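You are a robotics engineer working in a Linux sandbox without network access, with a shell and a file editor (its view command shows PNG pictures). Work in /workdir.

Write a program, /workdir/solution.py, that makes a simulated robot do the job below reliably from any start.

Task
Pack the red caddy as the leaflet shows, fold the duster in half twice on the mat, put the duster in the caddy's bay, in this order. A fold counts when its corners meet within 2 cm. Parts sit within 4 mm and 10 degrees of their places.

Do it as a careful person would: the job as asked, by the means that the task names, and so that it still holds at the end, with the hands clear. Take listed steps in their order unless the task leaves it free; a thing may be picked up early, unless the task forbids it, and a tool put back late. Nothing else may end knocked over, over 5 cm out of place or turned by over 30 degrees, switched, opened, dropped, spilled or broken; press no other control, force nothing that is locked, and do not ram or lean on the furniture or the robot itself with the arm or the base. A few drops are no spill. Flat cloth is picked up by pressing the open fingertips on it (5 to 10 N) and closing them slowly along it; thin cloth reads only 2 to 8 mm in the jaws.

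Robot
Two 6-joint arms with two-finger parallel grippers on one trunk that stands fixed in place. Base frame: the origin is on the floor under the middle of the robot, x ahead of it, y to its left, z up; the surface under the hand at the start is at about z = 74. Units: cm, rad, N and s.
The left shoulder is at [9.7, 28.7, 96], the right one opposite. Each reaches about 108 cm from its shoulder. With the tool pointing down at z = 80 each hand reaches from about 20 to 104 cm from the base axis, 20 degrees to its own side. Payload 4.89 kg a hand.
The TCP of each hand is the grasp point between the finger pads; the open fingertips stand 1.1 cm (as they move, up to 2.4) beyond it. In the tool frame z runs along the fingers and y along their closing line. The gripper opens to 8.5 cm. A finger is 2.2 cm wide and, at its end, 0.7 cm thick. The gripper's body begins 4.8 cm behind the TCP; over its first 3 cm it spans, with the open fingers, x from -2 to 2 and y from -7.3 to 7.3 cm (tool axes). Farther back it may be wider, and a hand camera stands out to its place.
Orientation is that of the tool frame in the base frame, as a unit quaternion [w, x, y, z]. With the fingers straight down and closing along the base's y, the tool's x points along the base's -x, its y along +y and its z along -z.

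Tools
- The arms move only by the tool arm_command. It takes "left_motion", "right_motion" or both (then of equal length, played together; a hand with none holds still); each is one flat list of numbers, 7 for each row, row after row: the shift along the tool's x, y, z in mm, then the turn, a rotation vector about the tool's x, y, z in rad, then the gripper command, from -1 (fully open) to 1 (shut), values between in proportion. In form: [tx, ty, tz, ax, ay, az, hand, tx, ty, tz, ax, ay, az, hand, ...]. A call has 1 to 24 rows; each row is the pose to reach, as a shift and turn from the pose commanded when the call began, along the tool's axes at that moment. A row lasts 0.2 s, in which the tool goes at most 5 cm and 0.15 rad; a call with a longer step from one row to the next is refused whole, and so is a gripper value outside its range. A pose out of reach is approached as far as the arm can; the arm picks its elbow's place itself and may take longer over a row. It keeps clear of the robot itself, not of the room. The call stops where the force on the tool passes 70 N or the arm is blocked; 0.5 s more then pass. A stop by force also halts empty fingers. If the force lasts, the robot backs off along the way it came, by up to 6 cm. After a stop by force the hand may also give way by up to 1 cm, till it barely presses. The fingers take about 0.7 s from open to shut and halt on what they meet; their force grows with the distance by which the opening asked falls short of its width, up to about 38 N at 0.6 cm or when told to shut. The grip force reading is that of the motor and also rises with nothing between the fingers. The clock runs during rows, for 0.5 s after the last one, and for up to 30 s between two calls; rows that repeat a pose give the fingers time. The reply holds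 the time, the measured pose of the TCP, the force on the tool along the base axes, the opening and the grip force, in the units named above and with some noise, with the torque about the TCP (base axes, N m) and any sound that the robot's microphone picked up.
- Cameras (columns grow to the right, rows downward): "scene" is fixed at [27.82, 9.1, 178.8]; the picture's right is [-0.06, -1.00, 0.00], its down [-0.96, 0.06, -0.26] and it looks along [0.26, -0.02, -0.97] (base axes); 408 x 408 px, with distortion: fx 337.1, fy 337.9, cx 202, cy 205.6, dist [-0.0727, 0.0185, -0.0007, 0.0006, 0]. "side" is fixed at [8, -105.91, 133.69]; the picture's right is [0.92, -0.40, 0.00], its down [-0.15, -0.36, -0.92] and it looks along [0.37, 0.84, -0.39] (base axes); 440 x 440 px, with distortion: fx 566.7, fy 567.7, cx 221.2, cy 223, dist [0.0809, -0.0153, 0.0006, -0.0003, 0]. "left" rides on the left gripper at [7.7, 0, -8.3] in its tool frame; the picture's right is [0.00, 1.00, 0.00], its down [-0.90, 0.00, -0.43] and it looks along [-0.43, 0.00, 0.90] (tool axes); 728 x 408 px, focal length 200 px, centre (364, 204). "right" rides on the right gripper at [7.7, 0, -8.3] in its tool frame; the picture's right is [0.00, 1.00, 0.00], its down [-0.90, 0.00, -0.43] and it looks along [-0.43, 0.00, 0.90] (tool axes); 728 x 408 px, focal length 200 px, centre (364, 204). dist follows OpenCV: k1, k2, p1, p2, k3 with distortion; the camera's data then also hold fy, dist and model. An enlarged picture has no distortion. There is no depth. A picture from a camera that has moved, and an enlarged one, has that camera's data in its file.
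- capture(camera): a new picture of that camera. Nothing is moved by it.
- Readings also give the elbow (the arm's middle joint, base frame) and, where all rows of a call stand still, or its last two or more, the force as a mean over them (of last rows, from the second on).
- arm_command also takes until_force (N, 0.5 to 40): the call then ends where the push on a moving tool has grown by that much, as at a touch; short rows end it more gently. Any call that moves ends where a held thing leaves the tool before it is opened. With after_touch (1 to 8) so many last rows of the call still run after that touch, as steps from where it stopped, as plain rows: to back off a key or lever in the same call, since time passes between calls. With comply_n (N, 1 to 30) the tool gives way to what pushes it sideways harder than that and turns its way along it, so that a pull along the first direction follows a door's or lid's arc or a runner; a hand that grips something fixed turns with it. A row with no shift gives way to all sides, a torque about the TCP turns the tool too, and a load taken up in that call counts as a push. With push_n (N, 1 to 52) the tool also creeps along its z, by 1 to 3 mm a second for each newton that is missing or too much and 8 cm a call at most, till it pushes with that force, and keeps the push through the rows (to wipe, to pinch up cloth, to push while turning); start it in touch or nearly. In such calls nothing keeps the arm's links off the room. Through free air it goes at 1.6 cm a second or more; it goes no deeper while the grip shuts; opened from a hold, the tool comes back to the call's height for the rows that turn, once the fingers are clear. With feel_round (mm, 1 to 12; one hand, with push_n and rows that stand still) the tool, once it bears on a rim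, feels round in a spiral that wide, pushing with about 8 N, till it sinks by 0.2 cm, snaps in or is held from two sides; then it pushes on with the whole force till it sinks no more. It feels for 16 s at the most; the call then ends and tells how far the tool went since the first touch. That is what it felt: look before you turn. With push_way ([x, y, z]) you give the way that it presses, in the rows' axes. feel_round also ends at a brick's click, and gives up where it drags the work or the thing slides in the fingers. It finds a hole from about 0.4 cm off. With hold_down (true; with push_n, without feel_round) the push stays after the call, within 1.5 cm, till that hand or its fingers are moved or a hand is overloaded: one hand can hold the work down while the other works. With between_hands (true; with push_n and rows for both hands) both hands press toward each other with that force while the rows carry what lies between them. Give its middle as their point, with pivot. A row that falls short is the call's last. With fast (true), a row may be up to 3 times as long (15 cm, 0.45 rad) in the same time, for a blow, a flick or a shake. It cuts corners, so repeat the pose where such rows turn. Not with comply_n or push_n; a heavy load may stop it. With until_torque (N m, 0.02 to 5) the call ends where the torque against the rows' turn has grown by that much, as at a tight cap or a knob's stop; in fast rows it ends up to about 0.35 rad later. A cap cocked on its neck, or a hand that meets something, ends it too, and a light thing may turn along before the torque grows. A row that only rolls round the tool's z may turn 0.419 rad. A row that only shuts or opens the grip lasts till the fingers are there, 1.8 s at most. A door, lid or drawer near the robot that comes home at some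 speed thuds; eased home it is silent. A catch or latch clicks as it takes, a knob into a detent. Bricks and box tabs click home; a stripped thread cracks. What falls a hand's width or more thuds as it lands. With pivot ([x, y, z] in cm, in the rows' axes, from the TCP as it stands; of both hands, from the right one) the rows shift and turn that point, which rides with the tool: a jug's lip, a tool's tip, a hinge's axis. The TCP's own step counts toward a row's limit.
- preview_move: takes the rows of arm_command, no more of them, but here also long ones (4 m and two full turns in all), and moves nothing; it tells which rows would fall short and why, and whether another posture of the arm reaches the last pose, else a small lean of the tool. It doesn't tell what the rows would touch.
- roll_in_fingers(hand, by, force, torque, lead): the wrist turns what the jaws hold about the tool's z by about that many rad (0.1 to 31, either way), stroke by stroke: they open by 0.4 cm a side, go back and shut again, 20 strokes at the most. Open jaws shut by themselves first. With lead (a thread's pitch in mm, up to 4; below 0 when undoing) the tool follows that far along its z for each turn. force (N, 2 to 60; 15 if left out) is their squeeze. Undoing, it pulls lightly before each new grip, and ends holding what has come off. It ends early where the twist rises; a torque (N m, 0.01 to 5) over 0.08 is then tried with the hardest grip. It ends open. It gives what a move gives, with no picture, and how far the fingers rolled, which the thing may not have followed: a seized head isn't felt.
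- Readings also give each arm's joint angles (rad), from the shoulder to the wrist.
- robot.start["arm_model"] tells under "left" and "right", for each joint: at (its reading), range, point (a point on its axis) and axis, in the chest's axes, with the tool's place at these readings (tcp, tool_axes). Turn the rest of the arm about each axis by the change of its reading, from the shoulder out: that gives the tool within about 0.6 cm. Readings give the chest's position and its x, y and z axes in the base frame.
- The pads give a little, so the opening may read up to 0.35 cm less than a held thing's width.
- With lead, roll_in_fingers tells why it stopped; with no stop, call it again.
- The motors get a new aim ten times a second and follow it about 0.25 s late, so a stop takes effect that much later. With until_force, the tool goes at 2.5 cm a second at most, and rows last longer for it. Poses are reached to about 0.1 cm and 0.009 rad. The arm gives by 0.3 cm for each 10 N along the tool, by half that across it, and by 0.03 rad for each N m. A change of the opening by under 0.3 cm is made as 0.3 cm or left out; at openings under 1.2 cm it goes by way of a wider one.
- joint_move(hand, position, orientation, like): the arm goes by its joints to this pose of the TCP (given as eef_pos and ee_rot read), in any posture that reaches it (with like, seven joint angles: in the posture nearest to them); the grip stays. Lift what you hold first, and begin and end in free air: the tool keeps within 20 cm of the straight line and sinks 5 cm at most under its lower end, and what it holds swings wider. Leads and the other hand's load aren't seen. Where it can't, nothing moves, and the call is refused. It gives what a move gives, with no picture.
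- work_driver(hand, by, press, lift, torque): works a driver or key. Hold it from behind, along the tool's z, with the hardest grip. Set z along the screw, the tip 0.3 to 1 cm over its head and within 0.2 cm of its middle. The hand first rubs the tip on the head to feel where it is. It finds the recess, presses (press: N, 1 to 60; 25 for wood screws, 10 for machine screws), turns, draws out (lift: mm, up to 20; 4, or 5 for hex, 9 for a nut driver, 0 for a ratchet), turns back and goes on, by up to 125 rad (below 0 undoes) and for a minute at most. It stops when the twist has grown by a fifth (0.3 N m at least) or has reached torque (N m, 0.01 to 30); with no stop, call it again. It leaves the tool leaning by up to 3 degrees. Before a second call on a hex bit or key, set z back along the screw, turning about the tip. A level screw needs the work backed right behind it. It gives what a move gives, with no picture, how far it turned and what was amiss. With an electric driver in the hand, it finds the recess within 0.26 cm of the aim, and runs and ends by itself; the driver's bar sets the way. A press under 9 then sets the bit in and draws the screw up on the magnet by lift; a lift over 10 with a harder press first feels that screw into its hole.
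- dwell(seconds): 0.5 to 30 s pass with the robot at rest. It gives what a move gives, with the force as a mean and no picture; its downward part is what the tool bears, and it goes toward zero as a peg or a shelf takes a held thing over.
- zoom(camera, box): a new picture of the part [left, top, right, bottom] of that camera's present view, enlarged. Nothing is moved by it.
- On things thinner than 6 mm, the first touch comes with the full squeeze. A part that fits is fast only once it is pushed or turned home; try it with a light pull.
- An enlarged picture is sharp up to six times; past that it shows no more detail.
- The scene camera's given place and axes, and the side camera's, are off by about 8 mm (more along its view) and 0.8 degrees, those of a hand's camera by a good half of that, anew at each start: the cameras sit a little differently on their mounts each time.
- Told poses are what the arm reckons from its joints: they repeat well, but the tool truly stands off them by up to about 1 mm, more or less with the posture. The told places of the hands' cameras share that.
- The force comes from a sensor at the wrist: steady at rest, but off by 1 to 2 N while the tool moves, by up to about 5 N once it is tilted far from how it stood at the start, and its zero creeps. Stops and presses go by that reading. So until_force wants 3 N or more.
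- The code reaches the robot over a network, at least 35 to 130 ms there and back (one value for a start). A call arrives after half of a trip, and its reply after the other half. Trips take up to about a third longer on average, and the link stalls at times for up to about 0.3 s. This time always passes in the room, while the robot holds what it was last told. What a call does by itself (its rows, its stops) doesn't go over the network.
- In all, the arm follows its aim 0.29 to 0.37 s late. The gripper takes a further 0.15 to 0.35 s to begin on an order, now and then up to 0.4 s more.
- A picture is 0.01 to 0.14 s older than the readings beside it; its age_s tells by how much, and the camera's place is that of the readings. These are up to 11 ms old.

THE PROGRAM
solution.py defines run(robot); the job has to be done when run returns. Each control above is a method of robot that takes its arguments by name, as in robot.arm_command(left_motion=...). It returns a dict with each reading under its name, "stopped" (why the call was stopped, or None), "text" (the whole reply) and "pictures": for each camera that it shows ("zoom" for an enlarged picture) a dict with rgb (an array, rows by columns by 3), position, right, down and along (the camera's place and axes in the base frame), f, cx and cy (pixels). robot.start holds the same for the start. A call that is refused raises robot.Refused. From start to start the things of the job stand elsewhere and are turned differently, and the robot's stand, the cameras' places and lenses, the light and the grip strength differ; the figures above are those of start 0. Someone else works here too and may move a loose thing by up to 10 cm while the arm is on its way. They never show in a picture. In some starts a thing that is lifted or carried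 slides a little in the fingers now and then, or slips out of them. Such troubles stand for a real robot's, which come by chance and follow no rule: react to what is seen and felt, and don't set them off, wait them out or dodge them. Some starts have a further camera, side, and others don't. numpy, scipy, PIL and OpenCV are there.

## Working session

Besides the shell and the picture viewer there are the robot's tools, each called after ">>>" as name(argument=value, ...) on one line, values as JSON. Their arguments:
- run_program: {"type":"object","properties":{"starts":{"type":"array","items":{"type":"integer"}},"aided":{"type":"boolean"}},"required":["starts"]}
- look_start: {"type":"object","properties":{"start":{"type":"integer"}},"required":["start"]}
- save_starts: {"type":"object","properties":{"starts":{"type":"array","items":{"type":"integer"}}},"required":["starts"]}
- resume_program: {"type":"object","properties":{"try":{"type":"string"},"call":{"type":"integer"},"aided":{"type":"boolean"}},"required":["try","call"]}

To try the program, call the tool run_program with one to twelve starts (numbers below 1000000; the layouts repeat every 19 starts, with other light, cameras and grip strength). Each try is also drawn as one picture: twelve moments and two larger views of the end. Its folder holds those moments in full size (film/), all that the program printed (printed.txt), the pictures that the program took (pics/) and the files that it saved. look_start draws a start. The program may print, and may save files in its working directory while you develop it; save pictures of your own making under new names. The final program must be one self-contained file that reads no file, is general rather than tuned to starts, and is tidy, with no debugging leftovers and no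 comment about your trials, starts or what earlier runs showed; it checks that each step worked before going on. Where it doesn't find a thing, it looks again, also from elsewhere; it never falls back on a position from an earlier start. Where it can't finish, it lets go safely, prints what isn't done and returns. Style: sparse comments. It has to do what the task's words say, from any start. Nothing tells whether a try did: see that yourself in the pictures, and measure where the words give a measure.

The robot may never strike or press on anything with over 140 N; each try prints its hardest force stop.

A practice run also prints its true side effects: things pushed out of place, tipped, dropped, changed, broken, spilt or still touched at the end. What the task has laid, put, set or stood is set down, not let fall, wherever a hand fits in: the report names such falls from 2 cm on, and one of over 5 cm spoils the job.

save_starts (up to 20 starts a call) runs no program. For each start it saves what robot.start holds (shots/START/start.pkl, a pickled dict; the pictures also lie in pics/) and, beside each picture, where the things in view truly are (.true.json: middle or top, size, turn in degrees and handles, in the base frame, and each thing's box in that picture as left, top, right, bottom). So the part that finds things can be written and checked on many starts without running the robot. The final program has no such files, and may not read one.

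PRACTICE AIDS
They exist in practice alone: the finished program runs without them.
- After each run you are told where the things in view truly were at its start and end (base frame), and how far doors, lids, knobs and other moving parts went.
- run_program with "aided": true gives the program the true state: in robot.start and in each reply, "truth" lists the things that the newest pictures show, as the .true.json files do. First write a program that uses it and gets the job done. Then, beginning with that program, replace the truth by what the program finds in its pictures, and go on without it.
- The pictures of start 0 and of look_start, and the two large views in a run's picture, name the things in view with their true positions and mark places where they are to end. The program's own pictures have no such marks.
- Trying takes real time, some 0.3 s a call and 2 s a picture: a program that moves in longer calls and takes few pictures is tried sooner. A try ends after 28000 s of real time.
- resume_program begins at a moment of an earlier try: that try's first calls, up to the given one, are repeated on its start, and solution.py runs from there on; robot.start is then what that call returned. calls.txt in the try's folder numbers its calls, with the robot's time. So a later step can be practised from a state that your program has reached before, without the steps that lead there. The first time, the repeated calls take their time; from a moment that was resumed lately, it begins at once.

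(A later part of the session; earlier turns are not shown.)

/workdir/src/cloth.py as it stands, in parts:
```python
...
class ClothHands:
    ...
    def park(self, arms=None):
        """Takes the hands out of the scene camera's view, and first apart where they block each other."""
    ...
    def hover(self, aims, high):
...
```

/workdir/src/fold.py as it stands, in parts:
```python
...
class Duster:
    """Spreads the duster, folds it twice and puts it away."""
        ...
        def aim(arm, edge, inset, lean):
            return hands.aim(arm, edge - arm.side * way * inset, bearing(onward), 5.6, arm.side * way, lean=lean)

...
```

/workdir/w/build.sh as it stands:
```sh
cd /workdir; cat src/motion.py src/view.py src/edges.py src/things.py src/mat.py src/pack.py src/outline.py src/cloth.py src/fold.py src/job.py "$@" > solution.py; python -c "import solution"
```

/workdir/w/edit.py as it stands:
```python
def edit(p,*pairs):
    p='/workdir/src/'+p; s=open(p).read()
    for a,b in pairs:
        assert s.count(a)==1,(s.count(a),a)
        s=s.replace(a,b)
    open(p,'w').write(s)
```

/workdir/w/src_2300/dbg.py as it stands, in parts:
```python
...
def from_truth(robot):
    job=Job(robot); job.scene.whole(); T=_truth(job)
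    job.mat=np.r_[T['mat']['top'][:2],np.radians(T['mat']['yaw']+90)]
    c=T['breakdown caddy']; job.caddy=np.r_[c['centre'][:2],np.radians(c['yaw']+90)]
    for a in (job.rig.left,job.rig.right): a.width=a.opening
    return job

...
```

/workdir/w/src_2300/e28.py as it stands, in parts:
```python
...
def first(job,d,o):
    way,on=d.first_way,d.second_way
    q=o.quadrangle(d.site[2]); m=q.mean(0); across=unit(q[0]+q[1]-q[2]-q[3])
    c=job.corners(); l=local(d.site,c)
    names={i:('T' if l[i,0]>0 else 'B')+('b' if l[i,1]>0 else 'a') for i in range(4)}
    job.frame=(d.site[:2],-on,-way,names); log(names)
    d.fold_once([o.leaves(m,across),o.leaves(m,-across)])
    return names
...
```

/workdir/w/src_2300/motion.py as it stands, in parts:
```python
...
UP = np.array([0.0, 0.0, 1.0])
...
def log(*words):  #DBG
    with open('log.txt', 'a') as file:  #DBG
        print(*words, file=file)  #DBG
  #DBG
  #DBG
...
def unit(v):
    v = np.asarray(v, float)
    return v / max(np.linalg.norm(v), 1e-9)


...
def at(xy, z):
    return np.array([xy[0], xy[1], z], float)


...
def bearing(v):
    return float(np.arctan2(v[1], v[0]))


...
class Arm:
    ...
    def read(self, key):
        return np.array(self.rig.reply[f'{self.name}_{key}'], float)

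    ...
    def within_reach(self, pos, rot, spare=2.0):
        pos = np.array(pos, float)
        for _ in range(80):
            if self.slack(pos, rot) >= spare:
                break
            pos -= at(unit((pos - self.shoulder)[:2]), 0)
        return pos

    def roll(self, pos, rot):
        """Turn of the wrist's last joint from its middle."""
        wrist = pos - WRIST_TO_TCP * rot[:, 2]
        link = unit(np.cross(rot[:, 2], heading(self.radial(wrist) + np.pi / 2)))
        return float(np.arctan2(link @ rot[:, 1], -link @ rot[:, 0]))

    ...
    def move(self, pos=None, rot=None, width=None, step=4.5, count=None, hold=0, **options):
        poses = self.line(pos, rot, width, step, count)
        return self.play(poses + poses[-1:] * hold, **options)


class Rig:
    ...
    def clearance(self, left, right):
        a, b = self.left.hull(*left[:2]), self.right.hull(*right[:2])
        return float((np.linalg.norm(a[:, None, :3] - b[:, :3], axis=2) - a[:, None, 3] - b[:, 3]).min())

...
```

```bash
cd /workdir; grep -h -E "STRIP|gathered|ridge|laid|PACKET|carry|in bay|insets" runs/122_start{102,110,113,98,104}/log.txt | cut -c1-200
```

```text
   ridge [0.24, 0.41]
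   laid [0.24, 0.36] t709 Ba(-14.6,4.0,0.1) Bb(12.4,7.1,0.1) Ta(-13.9,3.8,1.5) Tb(13.3,4.0,0.2) [1.6, 3.2]
  STRIP 386 bare [0.6 1.7 2.7] t716 Ba(-14.6,4.0,0.1) Bb(12.4,7.1,0.1) Ta(-13.9,3.8,1.5) Tb(13.4,4.1,0.2) [1.6, 3.1]
  STRIP 373 bare [0.5 0.8 0.7] t731 Ba(-14.7,4.0,0.1) Bb(12.4,7.2,0.1) Ta(-14.7,3.3,1.6) Tb(12.1,6.3,0.4) [0.9, 1.7]
  STRIP 374 bare [0.7 0.8 0.9] t744 Ba(-14.7,4.0,0.1) Bb(12.4,7.2,0.1) Ta(-14.9,3.1,1.5) Tb(12.0,6.4,0.4) [0.9, 1.7]
  gathered [0.32, 0.83] t764 Ba(-14.7,3.9,0.1) Bb(7.0,7.6,0.1) Ta(-14.8,3.1,1.4) Tb(6.5,6.2,0.4) [1.5, 1.6]
   ridge [0.32, 0.83]
   laid [0.27, 0.83] t777 Ba(2.0,5.2,1.2) Bb(2.0,6.9,1.4) Ta(1.8,4.8,0.1) Tb(0.9,5.6,1.2) 2.4
   insets [0.8 0.8 0.9] [0. 0. 0.] size 14.9 15.4
  PACKET 195 gap 1.0 excess 0.76 t784 Ba(2.5,5.5,0.7) Bb(2.2,6.9,0.2) Ta(1.8,4.8,0.1) Tb(1.0,5.7,0.8) 2.1
   insets [0.8 0.8 0.9] [0. 0. 0.] size 14.9 15.4
   insets [0.8 0.8 0.9] [0. 0. 0.] size 14.9 15.4
  PACKET 195 gap 1.0 excess 0.76 t784 Ba(2.5,5.5,0.7) Bb(2.2,6.9,0.2) Ta(1.8,4.8,0.1) Tb(1.0,5.7,0.8) 2.1
   carry 0.65
  in bay -0.8974679315178999
   insets [0.4 0.6 1. ] [1.3 1.  0.5] size 14.9 14.4
  PACKET 188 gap 1.9 excess 0.67 t810 Ba(6.1,5.6,0.7) Bb(6.1,6.8,0.5) Ta(4.7,5.6,0.0) Tb(4.9,5.6,0.9) 2.0
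   ridge [0.25, 0.81]
   laid [0.25, 0.28] t596 Ba(-14.2,4.9,0.1) Bb(13.7,5.6,0.3) Ta(-14.6,3.6,0.1) Tb(12.5,5.8,0.3) [1.2, 1.4]
  STRIP 389 bare [1.1 0.9 0.5] t602 Ba(-14.1,5.0,0.1) Bb(13.7,5.6,0.3) Ta(-14.6,3.6,0.1) Tb(12.5,5.8,0.2) [1.2, 1.5]
  STRIP 388 bare [1.  1.  0.7] t616 Ba(-14.1,5.0,0.1) Bb(13.7,5.6,0.2) Ta(-14.3,3.8,0.1) Tb(12.6,5.4,0.3) [1.1, 1.1]
  gathered [0.36, 0.03] t633 Ba(-13.6,5.1,0.1) Bb(10.5,3.1,0.4) Ta(-13.8,4.1,0.1) Tb(9.1,2.6,0.3) [1.1, 1.5]
   ridge [0.36, 0.03]
   ridge [0.25, 0.31]
   laid [0.25, 0.31] t970 Ba(-14.0,4.6,1.2) Bb(13.0,7.1,0.1) Ta(-14.4,2.7,1.4) Tb(12.8,4.2,0.3) [1.9, 2.9]
  STRIP 400 bare [2.2 2.9 3. ] t977 Ba(-14.0,4.6,1.2) Bb(13.0,7.1,0.1) Ta(-14.3,2.7,1.5) Tb(12.8,4.2,0.3) [1.9, 2.9]
  STRIP 381 bare [0.9 1.1 0.7] t991 Ba(-14.3,4.9,0.8) Bb(13.0,7.1,0.1) Ta(-14.8,4.1,1.6) Tb(12.1,6.6,0.3) [1.1, 1.2]
  gathered [0.28, 0.53] t1014 Ba(-14.0,5.3,0.7) Bb(9.8,7.0,0.1) Ta(-14.9,4.5,1.6) Tb(8.4,5.9,0.3) [1.5, 1.7]
   ridge [0.28, 0.48]
   laid [0.28, 0.25] t1027 Ba(2.6,5.8,0.1) Bb(2.8,5.8,0.9) Ta(1.8,6.5,0.1) Tb(1.9,4.2,1.2) 2.5
   insets [1.1 1.3 2. ] [1.  1.  1.1] size 14.6 14.6
  PACKET 198 gap 2.4 excess 0.71 t1033 Ba(2.6,5.8,0.1) Bb(2.8,5.7,0.7) Ta(1.8,6.5,0.1) Tb(1.9,4.2,1.2) 2.5
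   insets [1.1 1.3 2. ] [1.  1.  1.1] size 14.6 14.6
   insets [1.3 1.2 1.3] [1.2 0.8 0.5] size 14.2 15.0
  PACKET 200 gap 1.9 excess 0.64 t1046 Ba(2.9,7.0,0.1) Bb(3.1,7.1,0.4) Ta(1.8,6.5,0.1) Tb(2.2,5.8,1.1) 1.8
   insets [1.3 1.2 1.3] [1.2 0.8 0.5] size 14.2 15.0
   insets [1.2 0.9 0.6] [0. 0. 0.] size 14.2 14.8
  PACKET 197 gap 0.5 excess 0.53 t1060 Ba(2.9,7.2,0.1) Bb(3.1,7.2,0.2) Ta(1.8,6.5,0.1) Tb(2.7,6.7,0.6) 1.6
   carry 0.84
  in bay -1.8180799314336564
   insets [0.9 0.7 0.5] [1.5 1.  0.4] size 14.4 13.9
  PACKET 178 gap 1.8 excess -0.02 t1085 Ba(6.0,6.4,0.0) Bb(6.4,6.4,0.1) Ta(4.4,6.2,0.0) Tb(4.7,6.0,0.6) 2.0
   ridge [0.22, 0.96]
   laid [0.22, 0.96] t442 Ba(-14.0,5.8,0.5) Bb(13.6,5.6,0.1) Ta(-14.4,4.1,0.1) Tb(12.8,5.8,0.4) [0.9, 1.8]
  STRIP 394 bare [1.  0.6 0.2] t448 Ba(-14.0,5.8,0.5) Bb(13.6,5.6,0.1) Ta(-14.4,4.1,0.1) Tb(12.8,5.8,0.4) [0.9, 1.8]
  STRIP 391 bare [0.8 0.8 0.8] t462 Ba(-14.0,5.8,0.5) Bb(13.7,5.6,0.1) Ta(-13.9,4.3,0.3) Tb(13.1,5.0,0.6) [0.9, 1.5]
  gathered [0.48, 0.85] t480 Ba(-13.4,5.9,0.4) Bb(9.2,5.4,0.1) Ta(-13.2,4.2,0.3) Tb(8.6,4.9,0.6) [0.9, 1.7]
   ridge [0.48, 0.85]
   laid [0.33, 0.33] t493 Ba(2.7,6.4,1.0) Bb(2.9,4.9,1.0) Ta(1.5,5.6,0.9) Tb(0.6,5.8,1.4) 2.5
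   insets [0. 0. 0.] [2.1 2.  2.1] size 14.4 14.8
  PACKET 201 gap 2.1 excess 0.68 t499 Ba(2.7,6.4,1.1) Bb(2.9,4.9,1.0) Ta(1.6,5.6,0.9) Tb(0.6,5.8,1.3) 2.5
   insets [0. 0. 0.] [2.1 2.  2.1] size 14.4 14.8
   insets [0.2 0.4 0.6] [1.4 1.2 1.4] size 14.5 15.2
  PACKET 200 gap 1.6 excess 0.93 t514 Ba(2.9,6.3,0.1) Bb(3.6,4.7,0.1) Ta(1.4,5.3,0.3) Tb(2.0,5.8,0.7) 2.3
   insets [0.2 0.4 0.6] [1.4 1.2 1.4] size 14.5 15.2
   insets [0. 0. 0.] [1.  1.1 0.5] size 14.5 15.3
  PACKET 198 gap 1.1 excess 0.77 t528 Ba(3.0,6.4,0.1) Bb(3.3,4.2,0.1) Ta(1.4,5.3,0.3) Tb(2.7,6.1,0.7) 2.2
   carry 0.85
  in bay -0.8089154570713468
   insets [0. 0. 0.] [1.5 1.2 1.3] size 14.0 14.3
  PACKET 188 gap 1.5 excess 0.21 t555 Ba(4.8,7.2,0.0) Bb(5.2,5.5,0.1) Ta(3.8,5.7,0.2) Tb(3.8,7.0,0.7) 2.2
   ridge [0.37, 0.24]
   laid [0.31, 0.24] t465 Ba(-12.1,7.2,0.1) Bb(15.2,4.8,0.1) Ta(-14.2,4.2,0.1) Tb(13.0,4.1,0.5) [2.4, 3.7]
  STRIP 403 bare [2.9 1.9 1. ] t471 Ba(-12.1,7.2,0.1) Bb(15.2,4.8,0.1) Ta(-14.2,4.1,0.1) Tb(13.0,4.1,0.5) [2.4, 3.8]
  STRIP 384 bare [0.8 0.9 1. ] t486 Ba(-12.1,7.2,0.1) Bb(15.2,4.8,0.1) Ta(-12.8,6.5,0.3) Tb(13.8,3.9,0.6) [1.0, 1.7]
  gathered [0.37, 0.71] t504 Ba(-11.5,7.2,0.1) Bb(10.1,5.4,0.1) Ta(-12.5,6.3,0.3) Tb(8.7,4.3,0.4) [1.4, 1.7]
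   ridge [0.37, 0.75]
   laid [0.31, 0.71] t517 Ba(3.3,4.1,0.1) Bb(3.2,4.7,0.1) Ta(1.6,3.7,0.1) Tb(1.2,4.1,0.7) 2.2
   insets [0.9 0.8 1.1] [1.5 1.1 0.9] size 13.5 14.7
  PACKET 187 gap 2.0 excess 0.20 t523 Ba(3.4,4.2,0.1) Bb(3.2,4.7,0.1) Ta(1.7,3.6,0.1) Tb(1.2,4.1,0.8) 2.2
   insets [0.9 0.8 1.1] [1.5 1.1 0.9] size 13.5 14.7
   insets [0. 0. 0.] [1.4 1.  0.7] size 14.0 15.2
  PACKET 194 gap 1.6 excess 0.62 t535 Ba(3.6,4.1,0.1) Bb(4.2,5.2,0.1) Ta(1.7,3.6,0.1) Tb(2.6,5.0,0.5) 3.0
   insets [0. 0. 0.] [1.4 1.  0.7] size 14.0 15.2
   insets [0. 0. 0.] [1.5 1.  0.7] size 14.3 15.9
  PACKET 198 gap 1.6 excess 0.98 t549 Ba(4.1,3.9,0.1) Bb(5.1,5.0,0.1) Ta(1.7,3.6,0.1) Tb(3.5,4.8,0.6) 3.7
   ridge [0.31, 0.24]
   laid [0.31, 0.24] t792 Ba(-14.5,4.2,0.9) Bb(13.3,5.7,0.3) Ta(-12.3,5.5,0.3) Tb(15.4,2.6,0.1) [2.6, 3.7]
  STRIP 392 bare [ 0.   0.  -0.1] t798 Ba(-14.5,4.2,1.0) Bb(13.3,5.7,0.3) Ta(-12.3,5.5,0.3) Tb(15.4,2.6,0.1) [2.7, 3.7]
  STRIP 397 bare [0.3 1.6 2.8] t812 Ba(-14.5,4.2,1.0) Bb(13.3,5.7,0.3) Ta(-12.3,4.6,0.5) Tb(15.4,1.9,0.1) [2.2, 4.3]
  STRIP 388 bare [1.2 1.1 0.8] t827 Ba(-14.5,4.3,0.9) Bb(13.3,5.8,0.3) Ta(-13.5,3.7,0.6) Tb(13.8,4.6,0.2) [1.2, 1.3]
  gathered [0.37, 0.44] t848 Ba(-14.0,4.3,0.9) Bb(8.5,5.3,0.3) Ta(-13.3,4.1,0.7) Tb(8.7,4.4,0.2) [0.8, 0.9]
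   ridge [0.37, 0.44]
   laid [0.24, 0.41] t861 Ba(2.0,8.2,0.1) Bb(1.4,6.5,0.8) Ta(0.8,6.5,0.1) Tb(1.7,5.3,0.7) 3.0
   insets [1.4 2.3 2.7] [0.7 1.1 0.3] size 15.6 14.7
  PACKET 209 gap 3.1 excess 1.23 t867 Ba(2.0,8.2,0.1) Bb(1.5,6.4,0.8) Ta(0.8,6.5,0.1) Tb(1.7,5.3,0.7) 3.0
   insets [1.4 2.3 2.7] [0.7 1.1 0.3] size 15.6 14.7
   insets [1.  1.3 1.1] [ 0.4  0.5 -0.1] size 14.8 14.4
  PACKET 196 gap 1.2 excess 0.63 t881 Ba(2.0,8.3,0.1) Bb(1.5,6.8,0.6) Ta(0.8,6.5,0.1) Tb(1.7,7.0,0.8) 2.2
   insets [1.  1.3 1.1] [ 0.4  0.5 -0.1] size 14.8 14.4
   insets [1.  1.3 1.1] [ 0.4  0.5 -0.1] size 14.8 14.4
  PACKET 196 gap 1.2 excess 0.63 t881 Ba(2.0,8.3,0.1) Bb(1.5,6.8,0.6) Ta(0.8,6.5,0.1) Tb(1.7,7.0,0.8) 2.2
   carry 0.44
  in bay -0.8770215339442622
   insets [0.2 1.2 1.8] [0.3 1.  0.5] size 15.2 14.5
  PACKET 189 gap 2.2 excess 0.87 t908 Ba(5.6,7.4,0.0) Bb(4.9,6.0,0.5) Ta(4.1,5.7,0.0) Tb(5.5,5.5,0.5) 2.3
   ridge [0.53, 0.23]
   laid [0.27, 0.23] t492 Ba(-11.1,6.4,0.5) Bb(15.8,3.7,0.1) Ta(-13.6,4.3,0.1) Tb(14.0,4.0,0.6) [1.9, 3.3]
  STRIP 401 bare [2.5 1.6 0.5] t497 Ba(-11.1,6.4,0.5) Bb(15.8,3.7,0.1) Ta(-13.6,4.3,0.1) Tb(14.0,4.0,0.6) [1.9, 3.3]
  STRIP 381 bare [1.1 1.2 1. ] t512 Ba(-11.1,6.6,0.3) Bb(15.9,3.8,0.1) Ta(-12.1,5.9,1.3) Tb(14.8,3.3,0.7) [1.3, 1.6]
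  STRIP 381 bare [0.9 1.1 0.9] t526 Ba(-11.1,6.6,0.3) Bb(15.9,3.8,0.1) Ta(-12.0,6.2,1.4) Tb(14.8,3.4,0.7) [1.3, 1.5]
  gathered [0.95, 0.15] t548 Ba(-10.7,6.7,0.3) Bb(12.2,3.8,0.1) Ta(-12.5,6.2,1.2) Tb(10.5,3.0,0.8) [2.1, 2.1]
   ridge [0.95, 0.15]
   laid [0.95, 0.15] t561 Ba(1.2,-9.8,0.1) Bb(5.4,-14.0,0.3) Ta(3.9,1.7,0.8) Tb(1.8,5.0,0.1) [4.0, 5.9]
   ridge [0.84, 0.46]
   laid [0.19, 0.23] t764 Ba(-13.4,5.7,1.2) Bb(13.1,5.0,0.9) Ta(-13.0,5.5,1.7) Tb(14.0,5.7,1.2) [0.7, 1.1]
  STRIP 387 bare [-0.2 -0.1  0. ] t770 Ba(-13.4,5.6,1.3) Bb(13.1,5.0,0.9) Ta(-13.0,5.5,1.7) Tb(14.0,5.7,1.2) [0.6, 1.1]
  STRIP 388 bare [1.4 1.1 1. ] t784 Ba(-13.4,5.5,1.2) Bb(13.1,4.8,0.8) Ta(-13.0,4.4,1.7) Tb(13.8,5.0,1.2) [0.9, 1.3]
  STRIP 388 bare [1.  0.9 0.9] t799 Ba(-13.3,5.5,1.3) Bb(13.4,5.0,0.9) Ta(-12.9,4.8,1.6) Tb(13.8,5.0,1.3) [0.6, 0.9]
  gathered [0.72, 0.53] t820 Ba(-13.2,5.7,1.2) Bb(9.9,3.8,0.9) Ta(-12.8,4.8,1.6) Tb(10.5,3.6,1.1) [0.7, 1.1]
   ridge [0.72, 0.53]
   laid [0.27, 0.27] t833 Ba(3.2,5.7,0.1) Bb(2.5,3.9,1.5) Ta(2.4,5.5,0.1) Tb(2.4,2.8,1.7) 3.4
   insets [0.8 1.6 2.7] [2.1 1.7 1.4] size 14.2 14.7
  PACKET 199 gap 3.9 excess 0.46 t839 Ba(3.2,5.7,0.1) Bb(2.5,3.8,1.5) Ta(2.4,5.5,0.1) Tb(2.4,2.8,1.6) 3.3
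   insets [0.8 1.6 2.7] [2.1 1.7 1.4] size 14.2 14.7
  PACKET 199 gap 3.9 excess 0.46 t839 Ba(3.2,5.7,0.1) Bb(2.5,3.8,1.5) Ta(2.4,5.5,0.1) Tb(2.4,2.8,1.6) 3.3
   carry 0.87
  in bay -1.4509555476373617
   insets [0.6 0.7 0.9] [1.3 1.1 1.2] size 14.0 13.9
  PACKET 184 gap 1.7 excess -0.03 t866 Ba(6.0,6.2,0.1) Bb(5.6,4.2,1.2) Ta(5.9,6.0,0.0) Tb(5.1,4.9,1.8) 2.3
```

```bash
cd /workdir; diff w/src_2300/fold.py src/fold.py | cut -c1-200 | head -150; cat src/e38.py src/e39.py w/q.py | cut -c1-200
```

```text
3a4,5
> # Seconds on the robot's clock: for the whole job, for one more attempt from a heap, and for folding and stowing alone.
> PATIENCE, ATTEMPT, FOLDING = 2400, 400, 150
15a18,20
>     def time_left(self):
>         return PATIENCE - self.rig.reply['clock']
> 
85c90
<     def next_step(self, outline):
---
>     def next_step(self, outline, last):
90a96,97
>         if last == 'fold' and outline.area < 470:
>             return 'peel'
93c100
<         if norm(first - second) < 32:
---
>         if norm(first - second) < (27 if last == 'fetch' else 24):
102,104c109
<             a, b = self.best_edge(outline)
<             inset = self.job.variant[1][0][2] if self.job.variant[0] else 0
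<             return hands.lay_by_two([self.at_hem(outline, a, b), self.at_hem(outline, b, a)], outline.centre, inset * (inset > 2))
---
>             return hands.lay_by_two([outline.spot(k).pinches(AT_CORNER) for k in self.best_edge(outline)], outline.centre)
111a117,119
>         if step == 'peel':
>             corner = outline.point(outline.nearest(outline.quadrangle(bearing(self.first_way))[2]))
>             return hands.lay_by_one(Spot(corner, bearing(self.first_way + self.second_way)), self.job.variant or ON_TOP, outline.centre)
128,136c136
<         return self.hands.lay_by_two([self.at_hem(outline, corner, end, True), outline.spot(end).pinches((ALONG, *AT_TIP) if self.job.variant[0] is None else AT_TIP)], outline.centre)
< 
<     def at_hem(self, outline, k, other, apex=False):
<         onward, ways = self.job.variant
<         if onward is None:
<             return outline.spot(k).pinches((ALONG, (np.pi / 2, 3.4, 1.1), WIDE, BROAD))
<         if apex and ways[0][2] > 2:
<             onward, ways = 2.4, HEM
<         return outline.hem_spot(k, outline.way_round(k, other), onward).pinches(ways) + outline.spot(k).pinches((ALONG, ACROSS, BROAD))
---
>         return self.hands.lay_by_two([outline.spot(corner).pinches(AT_CORNER), outline.spot(end).pinches((ALONG, *AT_TIP))], outline.centre)
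139,142c139,141
<         """Gives the outline once the duster lies flat on the mat."""
<         steps, ironed = [], 0
<         for _ in range(45):
<             if self.rig.reply['clock'] > self.job.until: raise Failed('time')  #DBG
---
>         """Gives the outline once the duster lies flat on the mat; it is looked for at `near`, or else lies there badly folded."""
>         steps, ironed, self.held = ['fold' if near is None else 'heap'], 0, None
>         while True:
148c147
<             if max(bent, blunt) < 0.6 + 0.1 * ironed:
---
>             if max(bent, blunt) < (0.6 + 0.1 * ironed if self.time_left() > FOLDING else 4):
149a149,150
>             if self.time_left() < FOLDING:
>                 raise Failed('the duster could not be spread out')
155c156
<             if bent < 0.6 + 0.04 * len(steps) and blunt < 0.9 + 0.04 * len(steps):
---
>             if max(bent, blunt - 0.3) < 0.7 + 0.15 * steps.count('edge'):
157,158c158,160
<             step = self.next_step(outline)
<             if steps[-(4 if step == 'edge' else 2):] == [step] * (4 if step == 'edge' else 2):
---
>             step = self.next_step(outline, steps[-1])
>             repeats = {'edge': 4, 'tip': 3}.get(step, 2)
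>             if steps[-repeats:] == [step] * repeats:
164d165
<         raise Failed('the duster could not be spread out')
167c168
<         """Folds the flat duster, the upper half a little short."""
---
>         """Gathers a ridge at both ends of the middle line and lays the duster down doubled along it, the upper half a little short."""
169,172c170
<         return self.lift_along(outline, middle + 0.65 * RIM * ahead, across, 5.6, ahead)
< 
<     def lift_along(self, outline, middle, across, width, ahead):
<         """Gathers a ridge at both ends of this line and lays the duster down doubled along it."""
---
>         middle = middle + 0.65 * RIM * ahead
175c173
<                                bearing(across) + np.pi / 2, width, arm.side * across, swing) for arm in self.arms}
---
>                                bearing(across) + np.pi / 2, 5.6, arm.side * across, swing) for arm in self.arms}
188c186
<             if not (340 < strip.area < 470 and 25.5 < norm(q[0] + q[1] - q[2] - q[3]) / 2 < 30.5):
---
>             if not (360 < strip.area < 470 and 25.5 < norm(q[0] + q[1] - q[2] - q[3]) / 2 < 30.5):
233a232
>         log('   landed', [(round(a.pos[2] - aims[a]['pos'][2], 2), a.read('contact_force').tolist()) for a in self.arms])  #DBG
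234a234
>         log('   forces', [a.read('contact_force').tolist() for a in self.arms])  #DBG
257c257
<         return max(gap, 2.4 * excess)
---
>         return max(gap, 2.7 * excess)
269c269
<             self.hands.slide({self.rig.left: (corner + gap + 2 * inward, -unit(gap) * min(1.6, norm(gap) - 0.8))}, 0.03)
---
>             self.hands.slide({self.rig.left: (corner + gap + 2 * inward, -unit(gap) * min(2.0, norm(gap) - 0.6))}, 0.06)
272,292d271
<     def reopen(self, packet):
<         """Rolls the second fold out by the end of the first crease, and lays the strip down afresh."""
<         hands, arm = self.hands, self.rig.left
<         _, way, onward = packet.frame(bearing(self.first_way))
<         corner, out = packet.quadrangle(bearing(way))[3], flat(self.site[2] / 2 + 1.2)
<         swing = wrap(bearing(out) - bearing(-onward))
<         if not hands.pinch(arm, [(corner + inset * onward - 2.2 * way, bearing(onward), 4.6) for inset in (3.2, 4.2)], way, swing):
<             return False
<         start, rot = hands.tip(arm)[:2], arm.rot
<         arm.follow(*(dict(**arm.leaning(at(start + run * out, CLOTH_LEVEL + height), turn(UP * swing * min(1, run / 12)) @ rot), step=step)
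<                      for run, height, step in ((5, 5, 1.5), (14, 9, 2), (24, 7, 2), (30, 2.5, 2), (31, 0.5, 1))))
<         hands.release([arm])
<         strip = self.look(start + 18 * out)
<         self.job.keep('open', strip.view)  #DBG
<         q = strip.quadrangle(bearing(leftward(out)))
<         self.job.show(f'  rolled {strip.area:.0f} {norm(q[0] - q[3]):.1f}')  #DBG
<         if not (300 < strip.area < 460 and 25 < norm(q[0] - q[3]) < 30.5):
<             return False
<         across = unit(q[3] - q[0])
<         return self.lift_along(strip, (q[0] + q[3]) / 2 - 1.5 * leftward(across), across, 4.4, leftward(across))
< 
326,327c305,307
<         self.held = None
<         strip = self.fold_once(outline) and self.even_hems()
---
>         if not self.fold_once(outline):
>             return None
>         strip = self.even_hems() or (self.time_left() < ATTEMPT and self.look_closely())
340c320
<         """Begins afresh with the spreading whenever a fold or the stowing has come out badly."""
---
>         """Begins afresh whenever a fold or the stowing has come out badly, as long as there is time for it."""
342c322
<         for allowed in (1.65, 1.7, 1.75, 1.8, 1.9, 1.9, np.inf):
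---
>         while self.time_left() > FOLDING:
344c324,326
<             if not packet or self.corner_gap(packet, self.first_way) > allowed:
---
>             allowed = np.interp(self.time_left(), (ATTEMPT, 6 * ATTEMPT), (2.2, 1.7))
>             gap = self.corner_gap(packet, self.first_way) if packet else np.inf
>             if not packet or (gap > allowed and self.time_left() > ATTEMPT):
351c333
<             if packet and self.corner_gap(packet, -flat(self.job.caddy[2])) < min(2.0, allowed + 0.3):
---
>             if packet and max(gap, self.corner_gap(packet, -flat(self.job.caddy[2]))) <= allowed:
353c335,337
<         raise Failed('the duster does not lie neatly folded in the bay')
---

def fence(job,d,arm,edge,inward,depth,width=1.5,lean=0.25,face='x',hold=3,step=0.4):
    """edge: point on the outer edge line where the fence's middle pushes"""
    h=d.hands; half=1.1 if face=='x' else width/2+0.7
    start=edge-inward*(half+0.9)
    closing=bearing(inward)+(np.pi/2 if face=='x' else 0)
    aim=h.aim(arm,start,closing,width,-inward)
    if aim is None: return log('no aim')
    tip=aim['pos']+aim['rot'][:,2]*tip_length(width)
    aim['rot']=turn(np.cross(UP,at(inward,0))*lean)@aim['rot']
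    aim['pos']=at(tip,h.level(start)+half*abs(np.sin(lean)))-aim['rot'][:,2]*tip_length(width)
    h.touch({arm:aim},4); p=arm.pos+0.1*UP
    arm.follow(dict(pos=p),dict(pos=p+at(inward*(0.9+depth),0),step=step),dict(count=hold)); job.show(f'  pushed {depth:.1f}')
    job.keep('touched',job.hand_camera.close_up(block(edge,(5,5),74.5,77)))
    arm.follow(dict(pos=p+at(inward*(depth-0.6),0),step=0.6),dict(pos=p+at(inward*(depth-0.6),4),step=1.5)); job.show('  back')
def pat(job,d,arm,point,width=2.0,force=6):
    h=d.hands; aim=h.aim(arm,point,bearing(arm.rot[:,1]),width,arm.rot[:2,0]); h.touch({arm:aim},4); job.show('  pressing'); arm.move(arm.pos+4*UP,step=1.5); job.show('  pressed')
def square_up(job,d,o,way,on,keep=0.2,order=(0,1),side=1.6,**kw):
    R=d.arms[1]; _,w,n=o.frame(bearing(way)); c=job.corners()[:,:2]; ix={v:k for k,v in job.names.items()}
    corner=(c@w).min()*w+(c@n).min()*n
    for k in order:
        inward,along=((w,n),(n,w))[k]
        depth=np.clip((c[ix['Tb']]-corner)@inward-keep,0.8,2.5)
        fence(job,d,R,corner+side*along,inward,depth,**kw)
    pat(job,d,R,c[ix['Tb']]+1.3*unit(w+n))
def setup(robot):
    job=from_truth(robot); job.hand_camera.fix=np.array(FIX); d=Duster(job); d.hands.park()
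    job.scene.fix=calibrate_on_mat(job.scene.close_up(place(job.mat,block((0,0),(22,24),74,76))).picture,job.mat)
    job.names=dict(enumerate(NAMES)); job.frame=(d.site[:2],-d.second_way,-d.first_way,job.names); job.show('start')
    return job,d
def rename(job,d):
    c=job.corners(); on=d.second_way; order=np.argsort(c[:,:2]@on); names={}
    old=job.names; return
def diffs(job,d,tag):
    c=job.corners(); ix={v:k for k,v in job.names.items()}; e=lambda a,b:np.array([(c[ix[a]]-c[ix[b]])[:2]@-d.second_way,(c[ix[a]]-c[ix[b]])[:2]@-d.first_way]).round(1)
    log(tag,'Ta-Ba',e('Ta','Ba'),'Tb-Bb',e('Tb','Bb'),'Bb-Ba',e('Bb','Ba'),'z',(c[[ix[k] for k in('Ta','Ba','Bb','Tb')],2]-74.5).round(1),job.spread()[-1],d.arms[1].opening)
def carry(job,d,o,kind,run=4):
    h=d.hands; R=d.arms[1]; m,way,on=o.frame(bearing(d.first_way)); bend=o.leaves(m,on); go=on
    if kind=='along':
        aim=h.aim(R,bend-1.2*on,bearing(way),4.4,on); h.touch({R:aim},5); h.gather([R],0.25,8,2,-2.2*way)
    if kind=='corner':
        go=unit(on+way); tip=o.points[(o.points@go).argmax()]; aim=h.aim(R,tip-2.0*go,bearing(go)+np.pi/2,5.0,go); h.touch({R:aim},5); h.gather([R],0.25,8,2)
    if kind=='small':
        aim=h.aim(R,bend-1.4*on,bearing(on),4.4); aim['rot']=turn(np.cross(UP,at(on,0))*0.06)@aim['rot']; h.touch({R:aim},5); h.gather([R],0.2,8,2,-2.6*on)
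    diffs(job,d,'  '+kind+' gathered'); t=h.tip(R)[:2]; rot=R.rot
    R.follow(*(dict(**R.leaning(at(t+s*go,CLOTH_LEVEL+z),rot),step=1.5) for s,z in((0.5,1.5),(run*0.6,4.2),(run+1.5,1.5),(run,0.6))))
    diffs(job,d,'  dragged'); h.release([R]); diffs(job,d,'  released')
def stack_grip(job,d,o,kind,width,inset,run=0):
    h=d.hands; R=d.arms[0]; m,way,on=o.frame(bearing(d.first_way)); out=-unit(way+on)
    tip=o.points[(o.points@out).argmax()]; tip=tip+leftward(out)*((np.mean(o.points[o.points@out>tip@out-2],0)-tip)@leftward(out))
    aim=h.aim(R,tip-inset*out,bearing(out)+(np.pi/2 if kind=='across' else 0),width,out)
    h.touch({R:aim},5); h.gather([R],0.25,8,2)
    tag=f'  {kind} {width} {inset}'; diffs(job,d,tag+f' gathered {R.opening}'); t=h.tip(R)[:2]; rot=R.rot
    if run: R.follow(*(dict(**R.leaning(at(t+s*out,CLOTH_LEVEL+z),rot),step=1.5) for s,z in((0.5,1.5),(run*0.6,4.2),(run+1.5,1.5),(run+0.5,0.5)))); diffs(job,d,'  dragged')
    h.release([R],2.5); diffs(job,d,'  released')
def clamp_fold(job,d,strip,bias=-1.8,width=3.8,inset=1.2,tilt=0.5,lean=0.4,push=1.0):
    hands,(left,right)=d.hands,d.arms
    middle,way,onward=strip.frame(bearing(d.first_way))
    aims={arm:hands.aim(arm,strip.leaves(middle+bias*onward,arm.side*way)-arm.side*inset*way,bearing(way),width,onward) for arm in d.arms}
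    outs={arm:np.cross(UP,at(arm.side*way,0)) for arm in d.arms}
    for arm in d.arms: aims[arm]['rot']=turn(outs[arm]*0.1)@aims[arm]['rot']; aims[arm]['pos']=aims[arm]['pos']+at(arm.side*way*0.2,0.19)
    def leaned(arm,angle,rise): return arm.leaning(at(hands.tip(arm),CLOTH_LEVEL+rise),turn(outs[arm]*angle)@aims[arm]['rot'],1.0)
    hands.touch({left:aims[left]}); hands.gather([left],0.25,8,2,-push*(width/2-0.2)*way); job.show(f'  left {left.opening}')
    left.move(**leaned(left,0.75,0.7),step=1)
    log('  clearance',job.rig.clearance((left.pos,left.rot),(aims[right]['pos']+at(1.7*way,0),aims[right]['rot'])))
    hands.touch({right:aims[right]}); hands.gather([right],0.3,8,2,push*(width/2-0.2)*way); job.show(f'  right {right.opening} {right.read("contact_force")}')
    job.keep('ends',Camera(job.rig,'side').close_up(block(middle,(12,12),74,80)))
    job.rig.together({arm:[dict(**leaned(arm,lean,1.5),step=1)] for arm in d.arms})
    return lay2(hands,onward,d.site[:2]+5*onward,bias,tilt)
def lay2(self,way,centre,bias,most,drop=13.0):
    tips, rots = {arm: self.tip(arm)[:2] for arm in self.arms}, {arm: arm.rot for arm in self.arms}
    middle, over = sum(tips.values()) / 2, np.cross(UP, at(way, 0)); log('  apart',norm(tips[self.arms[0]]-middle)*2)
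    def go(*stages):
        legs = {arm: [] for arm in self.arms}
        for (xy, height, tilt, step), arm in product(stages, self.arms):
            legs[arm].append(dict(**arm.leaning(at(xy+tips[arm]-middle, CLOTH_LEVEL + height), turn(over * tilt*most) @ rots[arm], 1.0), step=step))
        self.rig.together(legs)
    end = centre + 4 * way; start = end - 23 * way
    go((middle, drop + 5, 0, 1.5), *((middle + (start - middle) * t, drop + 5, 0, 2.5) for t in (0.5, 1, 1, 1)))
    self.job.show('   hang'); self.job.keep('hang',Camera(self.rig,'side').close_up(block(start,(14,14),74,98)))
    go(*((end - back * way, height, tilt, 1.2) for back, height, tilt in ((23, drop + 1, 0), (12, drop - 3, 0.35), (6, 5.8, 0.65), (0, 1.6, 1))))
    self.job.show(f'   laid {[a.opening for a in self.arms]}')
    self.release(self.arms, 3.0)
FIX=[0.001, 0.002, -0.005, -0.482, -0.051, -0.437]; NAMES=['Ta', 'Tb', 'Bb', 'Ba']
def run(robot):
    job,d=setup(robot); way,on=d.first_way,d.second_way
    clamp_fold(job,d,d.look_closely()); o=d.look_closely(); diffs(job,d,'packet'); d.corner_gap(o,way)
```

```bash
cd /workdir; cat > w/q.py <<'EOF'
def run(robot):
    job=from_truth(robot); d=Duster(job); h=d.hands; L,R=d.arms
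    h.site=np.array([66.5,-15.5,0.76]); h.park()
    for name,(pl,pr) in dict(a=((48.4,-16.7),(85.4,-15)),b=((85,-13),(49,-17))).items():
        out=unit(np.subtract(pl,pr))
        aims={L:h.aim(L,np.array(pl),bearing(-out),0.0,out),R:h.aim(R,np.array(pr),bearing(out),0.0,-out)}
        log(name,[a is not None for a in aims.values()])
        if not all(aims.values()): continue
        log('clear',job.rig.clearance(*((aims[a]['pos'],aims[a]['rot']) for a in d.arms)),[job.rig.clearance(*((aims[a]['pos']+z*UP,aims[a]['rot']) for a in d.arms)) for z in (5,10,14)])
        h.hover(aims,5); log('at',L.read('eef_pos'),R.read('eef_pos'),L.roll(L.pos,L.rot),R.roll(R.pos,R.rot))
        t=job.rig.reply['clock']; h.park(); log('parked',job.rig.reply['clock']-t,L.read('eef_pos'),R.read('eef_pos'))
_play=Rig.play
def play(self,plans,**o):
    s=_play(self,plans,**o)
    if s: log('  stop',s,[ (a.name,a.read('eef_pos').round(1),p[-1][0].round(1),a.read('joint angles').round(2)) for a,p in plans.items()],self.reply['text'][:300])
    return s
Rig.play=play
EOF
sh w/build.sh src/dbg.py w/q.py
```

```text
(no output)
```

>>> resume_program(try="117_start84", call=278, aided=true)

```text
start 84: the program ran to its end; ended at 529 s after 4 calls; force stops 0; side effects: none; picture: runs/125_start84/film.png
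truly, at the start (base frame, cm): breakdown caddy middle [59.8, -34.3, 75.3], turned -90.0 degrees; chain lube can middle [71.0, -13.5, 79.4], turned -90.0 degrees; brake fluid bottle middle [71.0, 8.5, 78.4], turned -90.0 degrees; bulb carton middle [71.0, -2.5, 77.3], turned -90.0 degrees; patch tin middle [60.5, -2.5, 75.7], turned -90.0 degrees; fuse carton middle [50.5, -13.5, 75.6], turned -90.0 degrees; tape roll middle [60.5, 8.5, 75.4], turned -90.0 degrees; spark plug carton middle [60.5, -13.5, 75.6], turned -90.0 degrees; box spanner middle [50.5, 2.5, 75.5], turned -90.0 degrees; duster middle [71.0, 31.8, 76.0], its own corners [[62.8, 33.5, 76.2], [68.0, 30.8, 74.1], [69.3, 24.9, 74.7], [73.7, 40.9, 73.9]], 24% lying open; mat top [60.5, -2.5, 74.5], turned -90.0 degrees; caddy's bay top [51.2, -34.3, 74.3], turned -90.0 degrees; rubber mat middle [60.5, -2.5, 74.2], turned -90.0 degrees; leaflet middle [90.9, -7.8, 87.3], turned -89.0 degrees
truly, at the end (base frame, cm): breakdown caddy middle [59.8, -34.3, 75.3], turned -90.0 degrees; chain lube can middle [74.4, -28.2, 80.3], turned -90.0 degrees; brake fluid bottle middle [74.3, -34.4, 79.3], turned -90.0 degrees; bulb carton middle [74.3, -40.5, 78.2], turned -90.0 degrees; patch tin middle [68.4, -28.3, 76.6], turned -90.0 degrees; fuse carton middle [68.4, -34.5, 76.5], turned -90.0 degrees; tape roll middle [68.5, -40.6, 76.3], turned -90.0 degrees; spark plug carton middle [62.8, -29.7, 76.5], turned -90.0 degrees; box spanner middle [62.8, -39.1, 76.4], turned -90.0 degrees; duster middle [58.7, -2.0, 74.8], its own corners [[54.4, -16.4, 75.0], [72.0, 3.8, 75.5], [72.7, 3.9, 74.9], [54.5, -16.8, 74.6]], 52% lying open; mat top [60.5, -2.5, 74.5], turned -90.0 degrees; caddy's bay top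 [51.2, -34.3, 74.3], turned -90.0 degrees; rubber mat middle [60.5, -2.5, 74.2], turned -90.0 degrees
```

```bash
cd /workdir; d=$(ls -dt runs/*/ | head -1); echo $d; cat $d/log.txt | cut -c1-700; cat $d/printed.txt | tail
```

```text
runs/125_start84/
a [True, False]
b [False, True]
```

```bash
cd /workdir; sed -i 's/    h.site=np.array(\[66.5,-15.5,0.76\]); h.park()/    h.site=np.array([66.5,-15.5,0.76]); h.park(); _room=h.room; h.level=lambda p:CLOTH_LEVEL/; s/        aims={L:h.aim/        h.room=lambda *a:9\n        aims={L:h.aim/; s/        if not all(aims.values()): continue/        h.room=_room\n        if not all(aims.values()): continue/' w/q.py; sh w/build.sh src/dbg.py w/q.py
```

```text
(no output)
```

>>> resume_program(try="117_start84", call=278, aided=true)

```text
start 84: the program ran to its end; ended at 544 s after 8 calls; force stops 0; side effects: none; picture: runs/126_start84/film.png
truly, at the start (base frame, cm): breakdown caddy middle [59.8, -34.3, 75.3], turned -90.0 degrees; chain lube can middle [71.0, -13.5, 79.4], turned -90.0 degrees; brake fluid bottle middle [71.0, 8.5, 78.4], turned -90.0 degrees; bulb carton middle [71.0, -2.5, 77.3], turned -90.0 degrees; patch tin middle [60.5, -2.5, 75.7], turned -90.0 degrees; fuse carton middle [50.5, -13.5, 75.6], turned -90.0 degrees; tape roll middle [60.5, 8.5, 75.4], turned -90.0 degrees; spark plug carton middle [60.5, -13.5, 75.6], turned -90.0 degrees; box spanner middle [50.5, 2.5, 75.5], turned -90.0 degrees; duster middle [71.0, 31.8, 76.0], its own corners [[62.8, 33.5, 76.2], [68.0, 30.8, 74.1], [69.3, 24.9, 74.7], [73.7, 40.9, 73.9]], 24% lying open; mat top [60.5, -2.5, 74.5], turned -90.0 degrees; caddy's bay top [51.2, -34.3, 74.3], turned -90.0 degrees; rubber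 mat middle [60.5, -2.5, 74.2], turned -90.0 degrees; leaflet middle [90.9, -7.8, 87.3], turned -89.0 degrees
truly, at the end (base frame, cm): breakdown caddy middle [59.8, -34.3, 75.3], turned -90.0 degrees; chain lube can middle [74.4, -28.2, 80.3], turned -90.0 degrees; brake fluid bottle middle [74.3, -34.4, 79.3], turned -90.0 degrees; bulb carton middle [74.3, -40.5, 78.2], turned -90.0 degrees; patch tin middle [68.4, -28.3, 76.6], turned -90.0 degrees; fuse carton middle [68.4, -34.5, 76.5], turned -90.0 degrees; tape roll middle [68.5, -40.6, 76.3], turned -90.0 degrees; spark plug carton middle [62.8, -29.7, 76.5], turned -90.0 degrees; box spanner middle [62.8, -39.1, 76.4], turned -90.0 degrees; duster middle [58.7, -2.0, 74.8], its own corners [[54.4, -16.4, 75.0], [72.0, 3.8, 75.5], [72.7, 3.9, 74.9], [54.5, -16.8, 74.6]], 52% lying open; mat top [60.5, -2.5, 74.5], turned -90.0 degrees; caddy's bay top [51.2, -34.3, 74.3], turned -90.0 degrees; rubber mat middle [60.5, -2.5, 74.2], turned -90.0 degrees
```

```bash
cd /workdir; d=$(ls -dt runs/*/ | head -1); echo $d; cat $d/log.txt | cut -c1-700; cat $d/printed.txt | tail
```

```text
runs/126_start84/
a [True, True]
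clear 10.177019314626547 [9.339871600962487, 8.645100649408805, 8.2639049695491]
at [ 48.47 -16.66  81.84] [ 85.54 -15.13  82.01] 0.7656626880912156 -1.4493743431962949
parked 3.7999999999999545 [58.06 24.53 98.98] [ 57.87 -55.51  98.97]
b [True, True]
clear 20.434039693696683 [20.434039693696683, 20.434039693696683, 20.434039693696683]
at [ 84.99 -12.17  81.94] [ 49.17 -16.96  81.92] 1.0445431874946167 -1.4275485205955374
parked 3.6000000000000227 [58.02 24.57 98.95] [ 57.89 -55.56  99.01]
```

```bash
cd /workdir; ls runs/122_start99 runs/122_start99/film; ls runs/122_start99/pics | tail -8; sed -n 345,385p runs/122_start99/calls.txt | tr '\n' ';'; grep -n -E "mat|PACKED" runs/122_start99/log.txt | cut -c1-200
```

```text
runs/122_start99:
calls.txt
film
film.png
log.txt
pics
printed.txt
rec.pkl
solution.py

runs/122_start99/film:
00_0s.png
01_36s.png
02_78s.png
03_114s.png
04_164s.png
05_231s.png
06_299s.png
07_424s.png
08_594s.png
09_701s.png
10_824s.png
11_962s.png
483_zoom.json
483_zoom.png
508_zoom.json
508_zoom.png
527_zoom.json
527_zoom.png
547_zoom.json
547_zoom.png
345 657.0 s arm_command;346 658.9 s arm_command;347 660.1 s arm_command;348 664.2 s arm_command;349 665.7 s arm_command;350 666.5 s arm_command;351 670.6 s arm_command;352 675.5 s arm_command;353 677.6 s arm_command;354 680.7 s arm_command;355 680.7 s zoom;356 683.2 s arm_command;357 685.1 s arm_command;358 686.5 s arm_command;359 687.7 s arm_command;360 690.4 s arm_command;361 693.5 s arm_command;362 695.4 s arm_command;363 696.7 s arm_command;364 697.9 s arm_command;365 701.2 s arm_command;366 702.3 s arm_command;367 703.2 s arm_command;368 704.0 s arm_command;369 704.9 s arm_command;370 705.8 s arm_command;371 706.6 s arm_command;372 707.5 s arm_command;373 708.4 s arm_command;374 709.3 s arm_command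;375 709.3 s zoom;376 711.4 s arm_command;377 712.7 s arm_command;378 714.7 s arm_command;379 720.8 s arm_command;380 722.4 s arm_command;381 724.7 s arm_command;382 726.0 s arm_command;383 727.9 s arm_command;384 731.0 s arm_command;385 732.0 s arm_command;4:   mat 1.6413882
5:mat [ 72.90605024 -15.35307724   0.78724845] home [ 95.36447165 -36.54775308   0.85196634]
153:PACKED 275.7 FIX [0.006, 0.007, -0.0, -0.3, -0.08, -0.149] [-0.00468419  0.00441607 -0.01490832  0.74816518  0.19894431 -0.32225239]
```

View /workdir/runs/122_start99/film/09_701s.png

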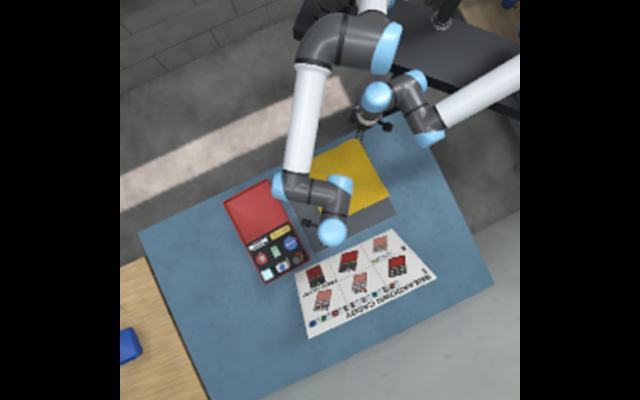

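```bash
cd /workdir; grep -n "def park" -A16 runs/122_start99/solution.py | cut -c1-170; grep -h STOP runs/12[02]_*/log.txt runs/117_*/log.txt | cut -c1-110 | sed 's/row [0-9]*/row N/' | sort | uniq -c | sort -rn | head
```

```text
1248:    def park(self, arms=None):
1249-        """Takes the hands out of the scene camera's view, and first apart where they block each other."""
1250-        for _ in range(3):
1251-            legs = {}
1252-            for arm in arms or self.arms:
1253-                spot = np.array([min(self.site[0] - 8, 58), self.site[1] + arm.side * 40, 99])
1254-                high = arm.within_reach(at(arm.pos, max(arm.pos[2], 90)), arm.rot)
1255-                aside, roll = high + (spot - high) * [0.2, 0.6, 0.6], arm.roll(arm.pos, arm.rot)
1256-                eased = tool_down(arm.radial(aside) - np.clip(roll, -2.2, 2.2)) if abs(roll) > 2.2 else None
1257-                legs[arm] = [dict(pos=high), dict(pos=aside, rot=eased), dict(pos=spot, rot=tool_down(arm.radial(spot) - np.clip(roll, -1.6, 1.6)))]
1258-            if not self.rig.together({arm: leg for arm, leg in legs.items() if norm(leg[-1]['pos'] - arm.pos) > 1} or legs):
1259-                return
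1260-            for arm, other in (self.arms, self.arms[::-1]):
1261-                arm.move(arm.pos + at(5 * unit((arm.pos - other.pos)[:2]), 2), step=1.5)
1262-
1263-    def level(self, point):
1264-        if outside(local(self.job.caddy, point), CADDY_SIZE) < 0:
      6    STOP stopped in row N (left hand): the held thing left the tool; the commanded pose is now the 
      2    STOP stopped in row N (right hand): the held thing left the tool; the commanded pose is now the
      1    STOP stopped in row N (left hand): the force on the tool passed its limit at 70 N (the readings
```

```bash
cd /workdir; python3 - <<'EOF'
exec(open('/workdir/w/edit.py').read())
edit('cloth.py',
('''        """Takes the hands out of the scene camera's view, and first apart where they block each other."""
        for _ in range(3):''','''        """Takes the hands out of the scene camera's view; where the arms block each other, the nearer hand sidesteps first."""
        for attempt in range(4):'''),
('''            for arm, other in (self.arms, self.arms[::-1]):
                arm.move(arm.pos + at(5 * unit((arm.pos - other.pos)[:2]), 2), step=1.5)
''','''            log('   PARK blocked', [a.pos.round(1) for a in self.arms], self.rig.reply['text'][:200])  #DBG
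            near, far = sorted(self.arms, key=lambda arm: arm.pos[0])
            if attempt == 1:
                near.move(near.pos + at(6 * unit((near.pos - far.pos)[:2]), -1), step=1.5)
            near.move(near.within_reach(near.pos + [2, 12 * near.side, 0], near.rot), step=2)
'''))
EOF
sed -i 's/a=((48.4,-16.7),(85.4,-15)),b=((85,-13),(49,-17))/a=((46,-19),(88,-15)),b=((46,-22),(86,-12)),c=((88,14),(47,18))/' w/q.py; sh w/build.sh src/dbg.py w/q.py
```

```text
(no output)
```

>>> resume_program(try="117_start84", call=278, aided=true)

```text
start 84: the program ran to its end; ended at 556 s after 11 calls; force stops 0; side effects: none; picture: runs/127_start84/film.png
truly, at the start (base frame, cm): breakdown caddy middle [59.8, -34.3, 75.3], turned -90.0 degrees; chain lube can middle [71.0, -13.5, 79.4], turned -90.0 degrees; brake fluid bottle middle [71.0, 8.5, 78.4], turned -90.0 degrees; bulb carton middle [71.0, -2.5, 77.3], turned -90.0 degrees; patch tin middle [60.5, -2.5, 75.7], turned -90.0 degrees; fuse carton middle [50.5, -13.5, 75.6], turned -90.0 degrees; tape roll middle [60.5, 8.5, 75.4], turned -90.0 degrees; spark plug carton middle [60.5, -13.5, 75.6], turned -90.0 degrees; box spanner middle [50.5, 2.5, 75.5], turned -90.0 degrees; duster middle [71.0, 31.8, 76.0], its own corners [[62.8, 33.5, 76.2], [68.0, 30.8, 74.1], [69.3, 24.9, 74.7], [73.7, 40.9, 73.9]], 24% lying open; mat top [60.5, -2.5, 74.5], turned -90.0 degrees; caddy's bay top [51.2, -34.3, 74.3], turned -90.0 degrees; rubber mat middle [60.5, -2.5, 74.2], turned -90.0 degrees; leaflet middle [90.9, -7.8, 87.3], turned -89.0 degrees
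truly, at the end (base frame, cm): breakdown caddy middle [59.8, -34.3, 75.3], turned -90.0 degrees; chain lube can middle [74.4, -28.2, 80.3], turned -90.0 degrees; brake fluid bottle middle [74.3, -34.4, 79.3], turned -90.0 degrees; bulb carton middle [74.3, -40.5, 78.2], turned -90.0 degrees; patch tin middle [68.4, -28.3, 76.6], turned -90.0 degrees; fuse carton middle [68.4, -34.5, 76.5], turned -90.0 degrees; tape roll middle [68.5, -40.6, 76.3], turned -90.0 degrees; spark plug carton middle [62.8, -29.7, 76.5], turned -90.0 degrees; box spanner middle [62.8, -39.1, 76.4], turned -90.0 degrees; duster middle [58.7, -2.0, 74.8], its own corners [[54.4, -16.4, 75.0], [72.0, 3.8, 75.5], [72.7, 3.9, 74.9], [54.5, -16.8, 74.6]], 52% lying open; mat top [60.5, -2.5, 74.5], turned -90.0 degrees; caddy's bay top [51.2, -34.3, 74.3], turned -90.0 degrees; rubber mat middle [60.5, -2.5, 74.2], turned -90.0 degrees
```

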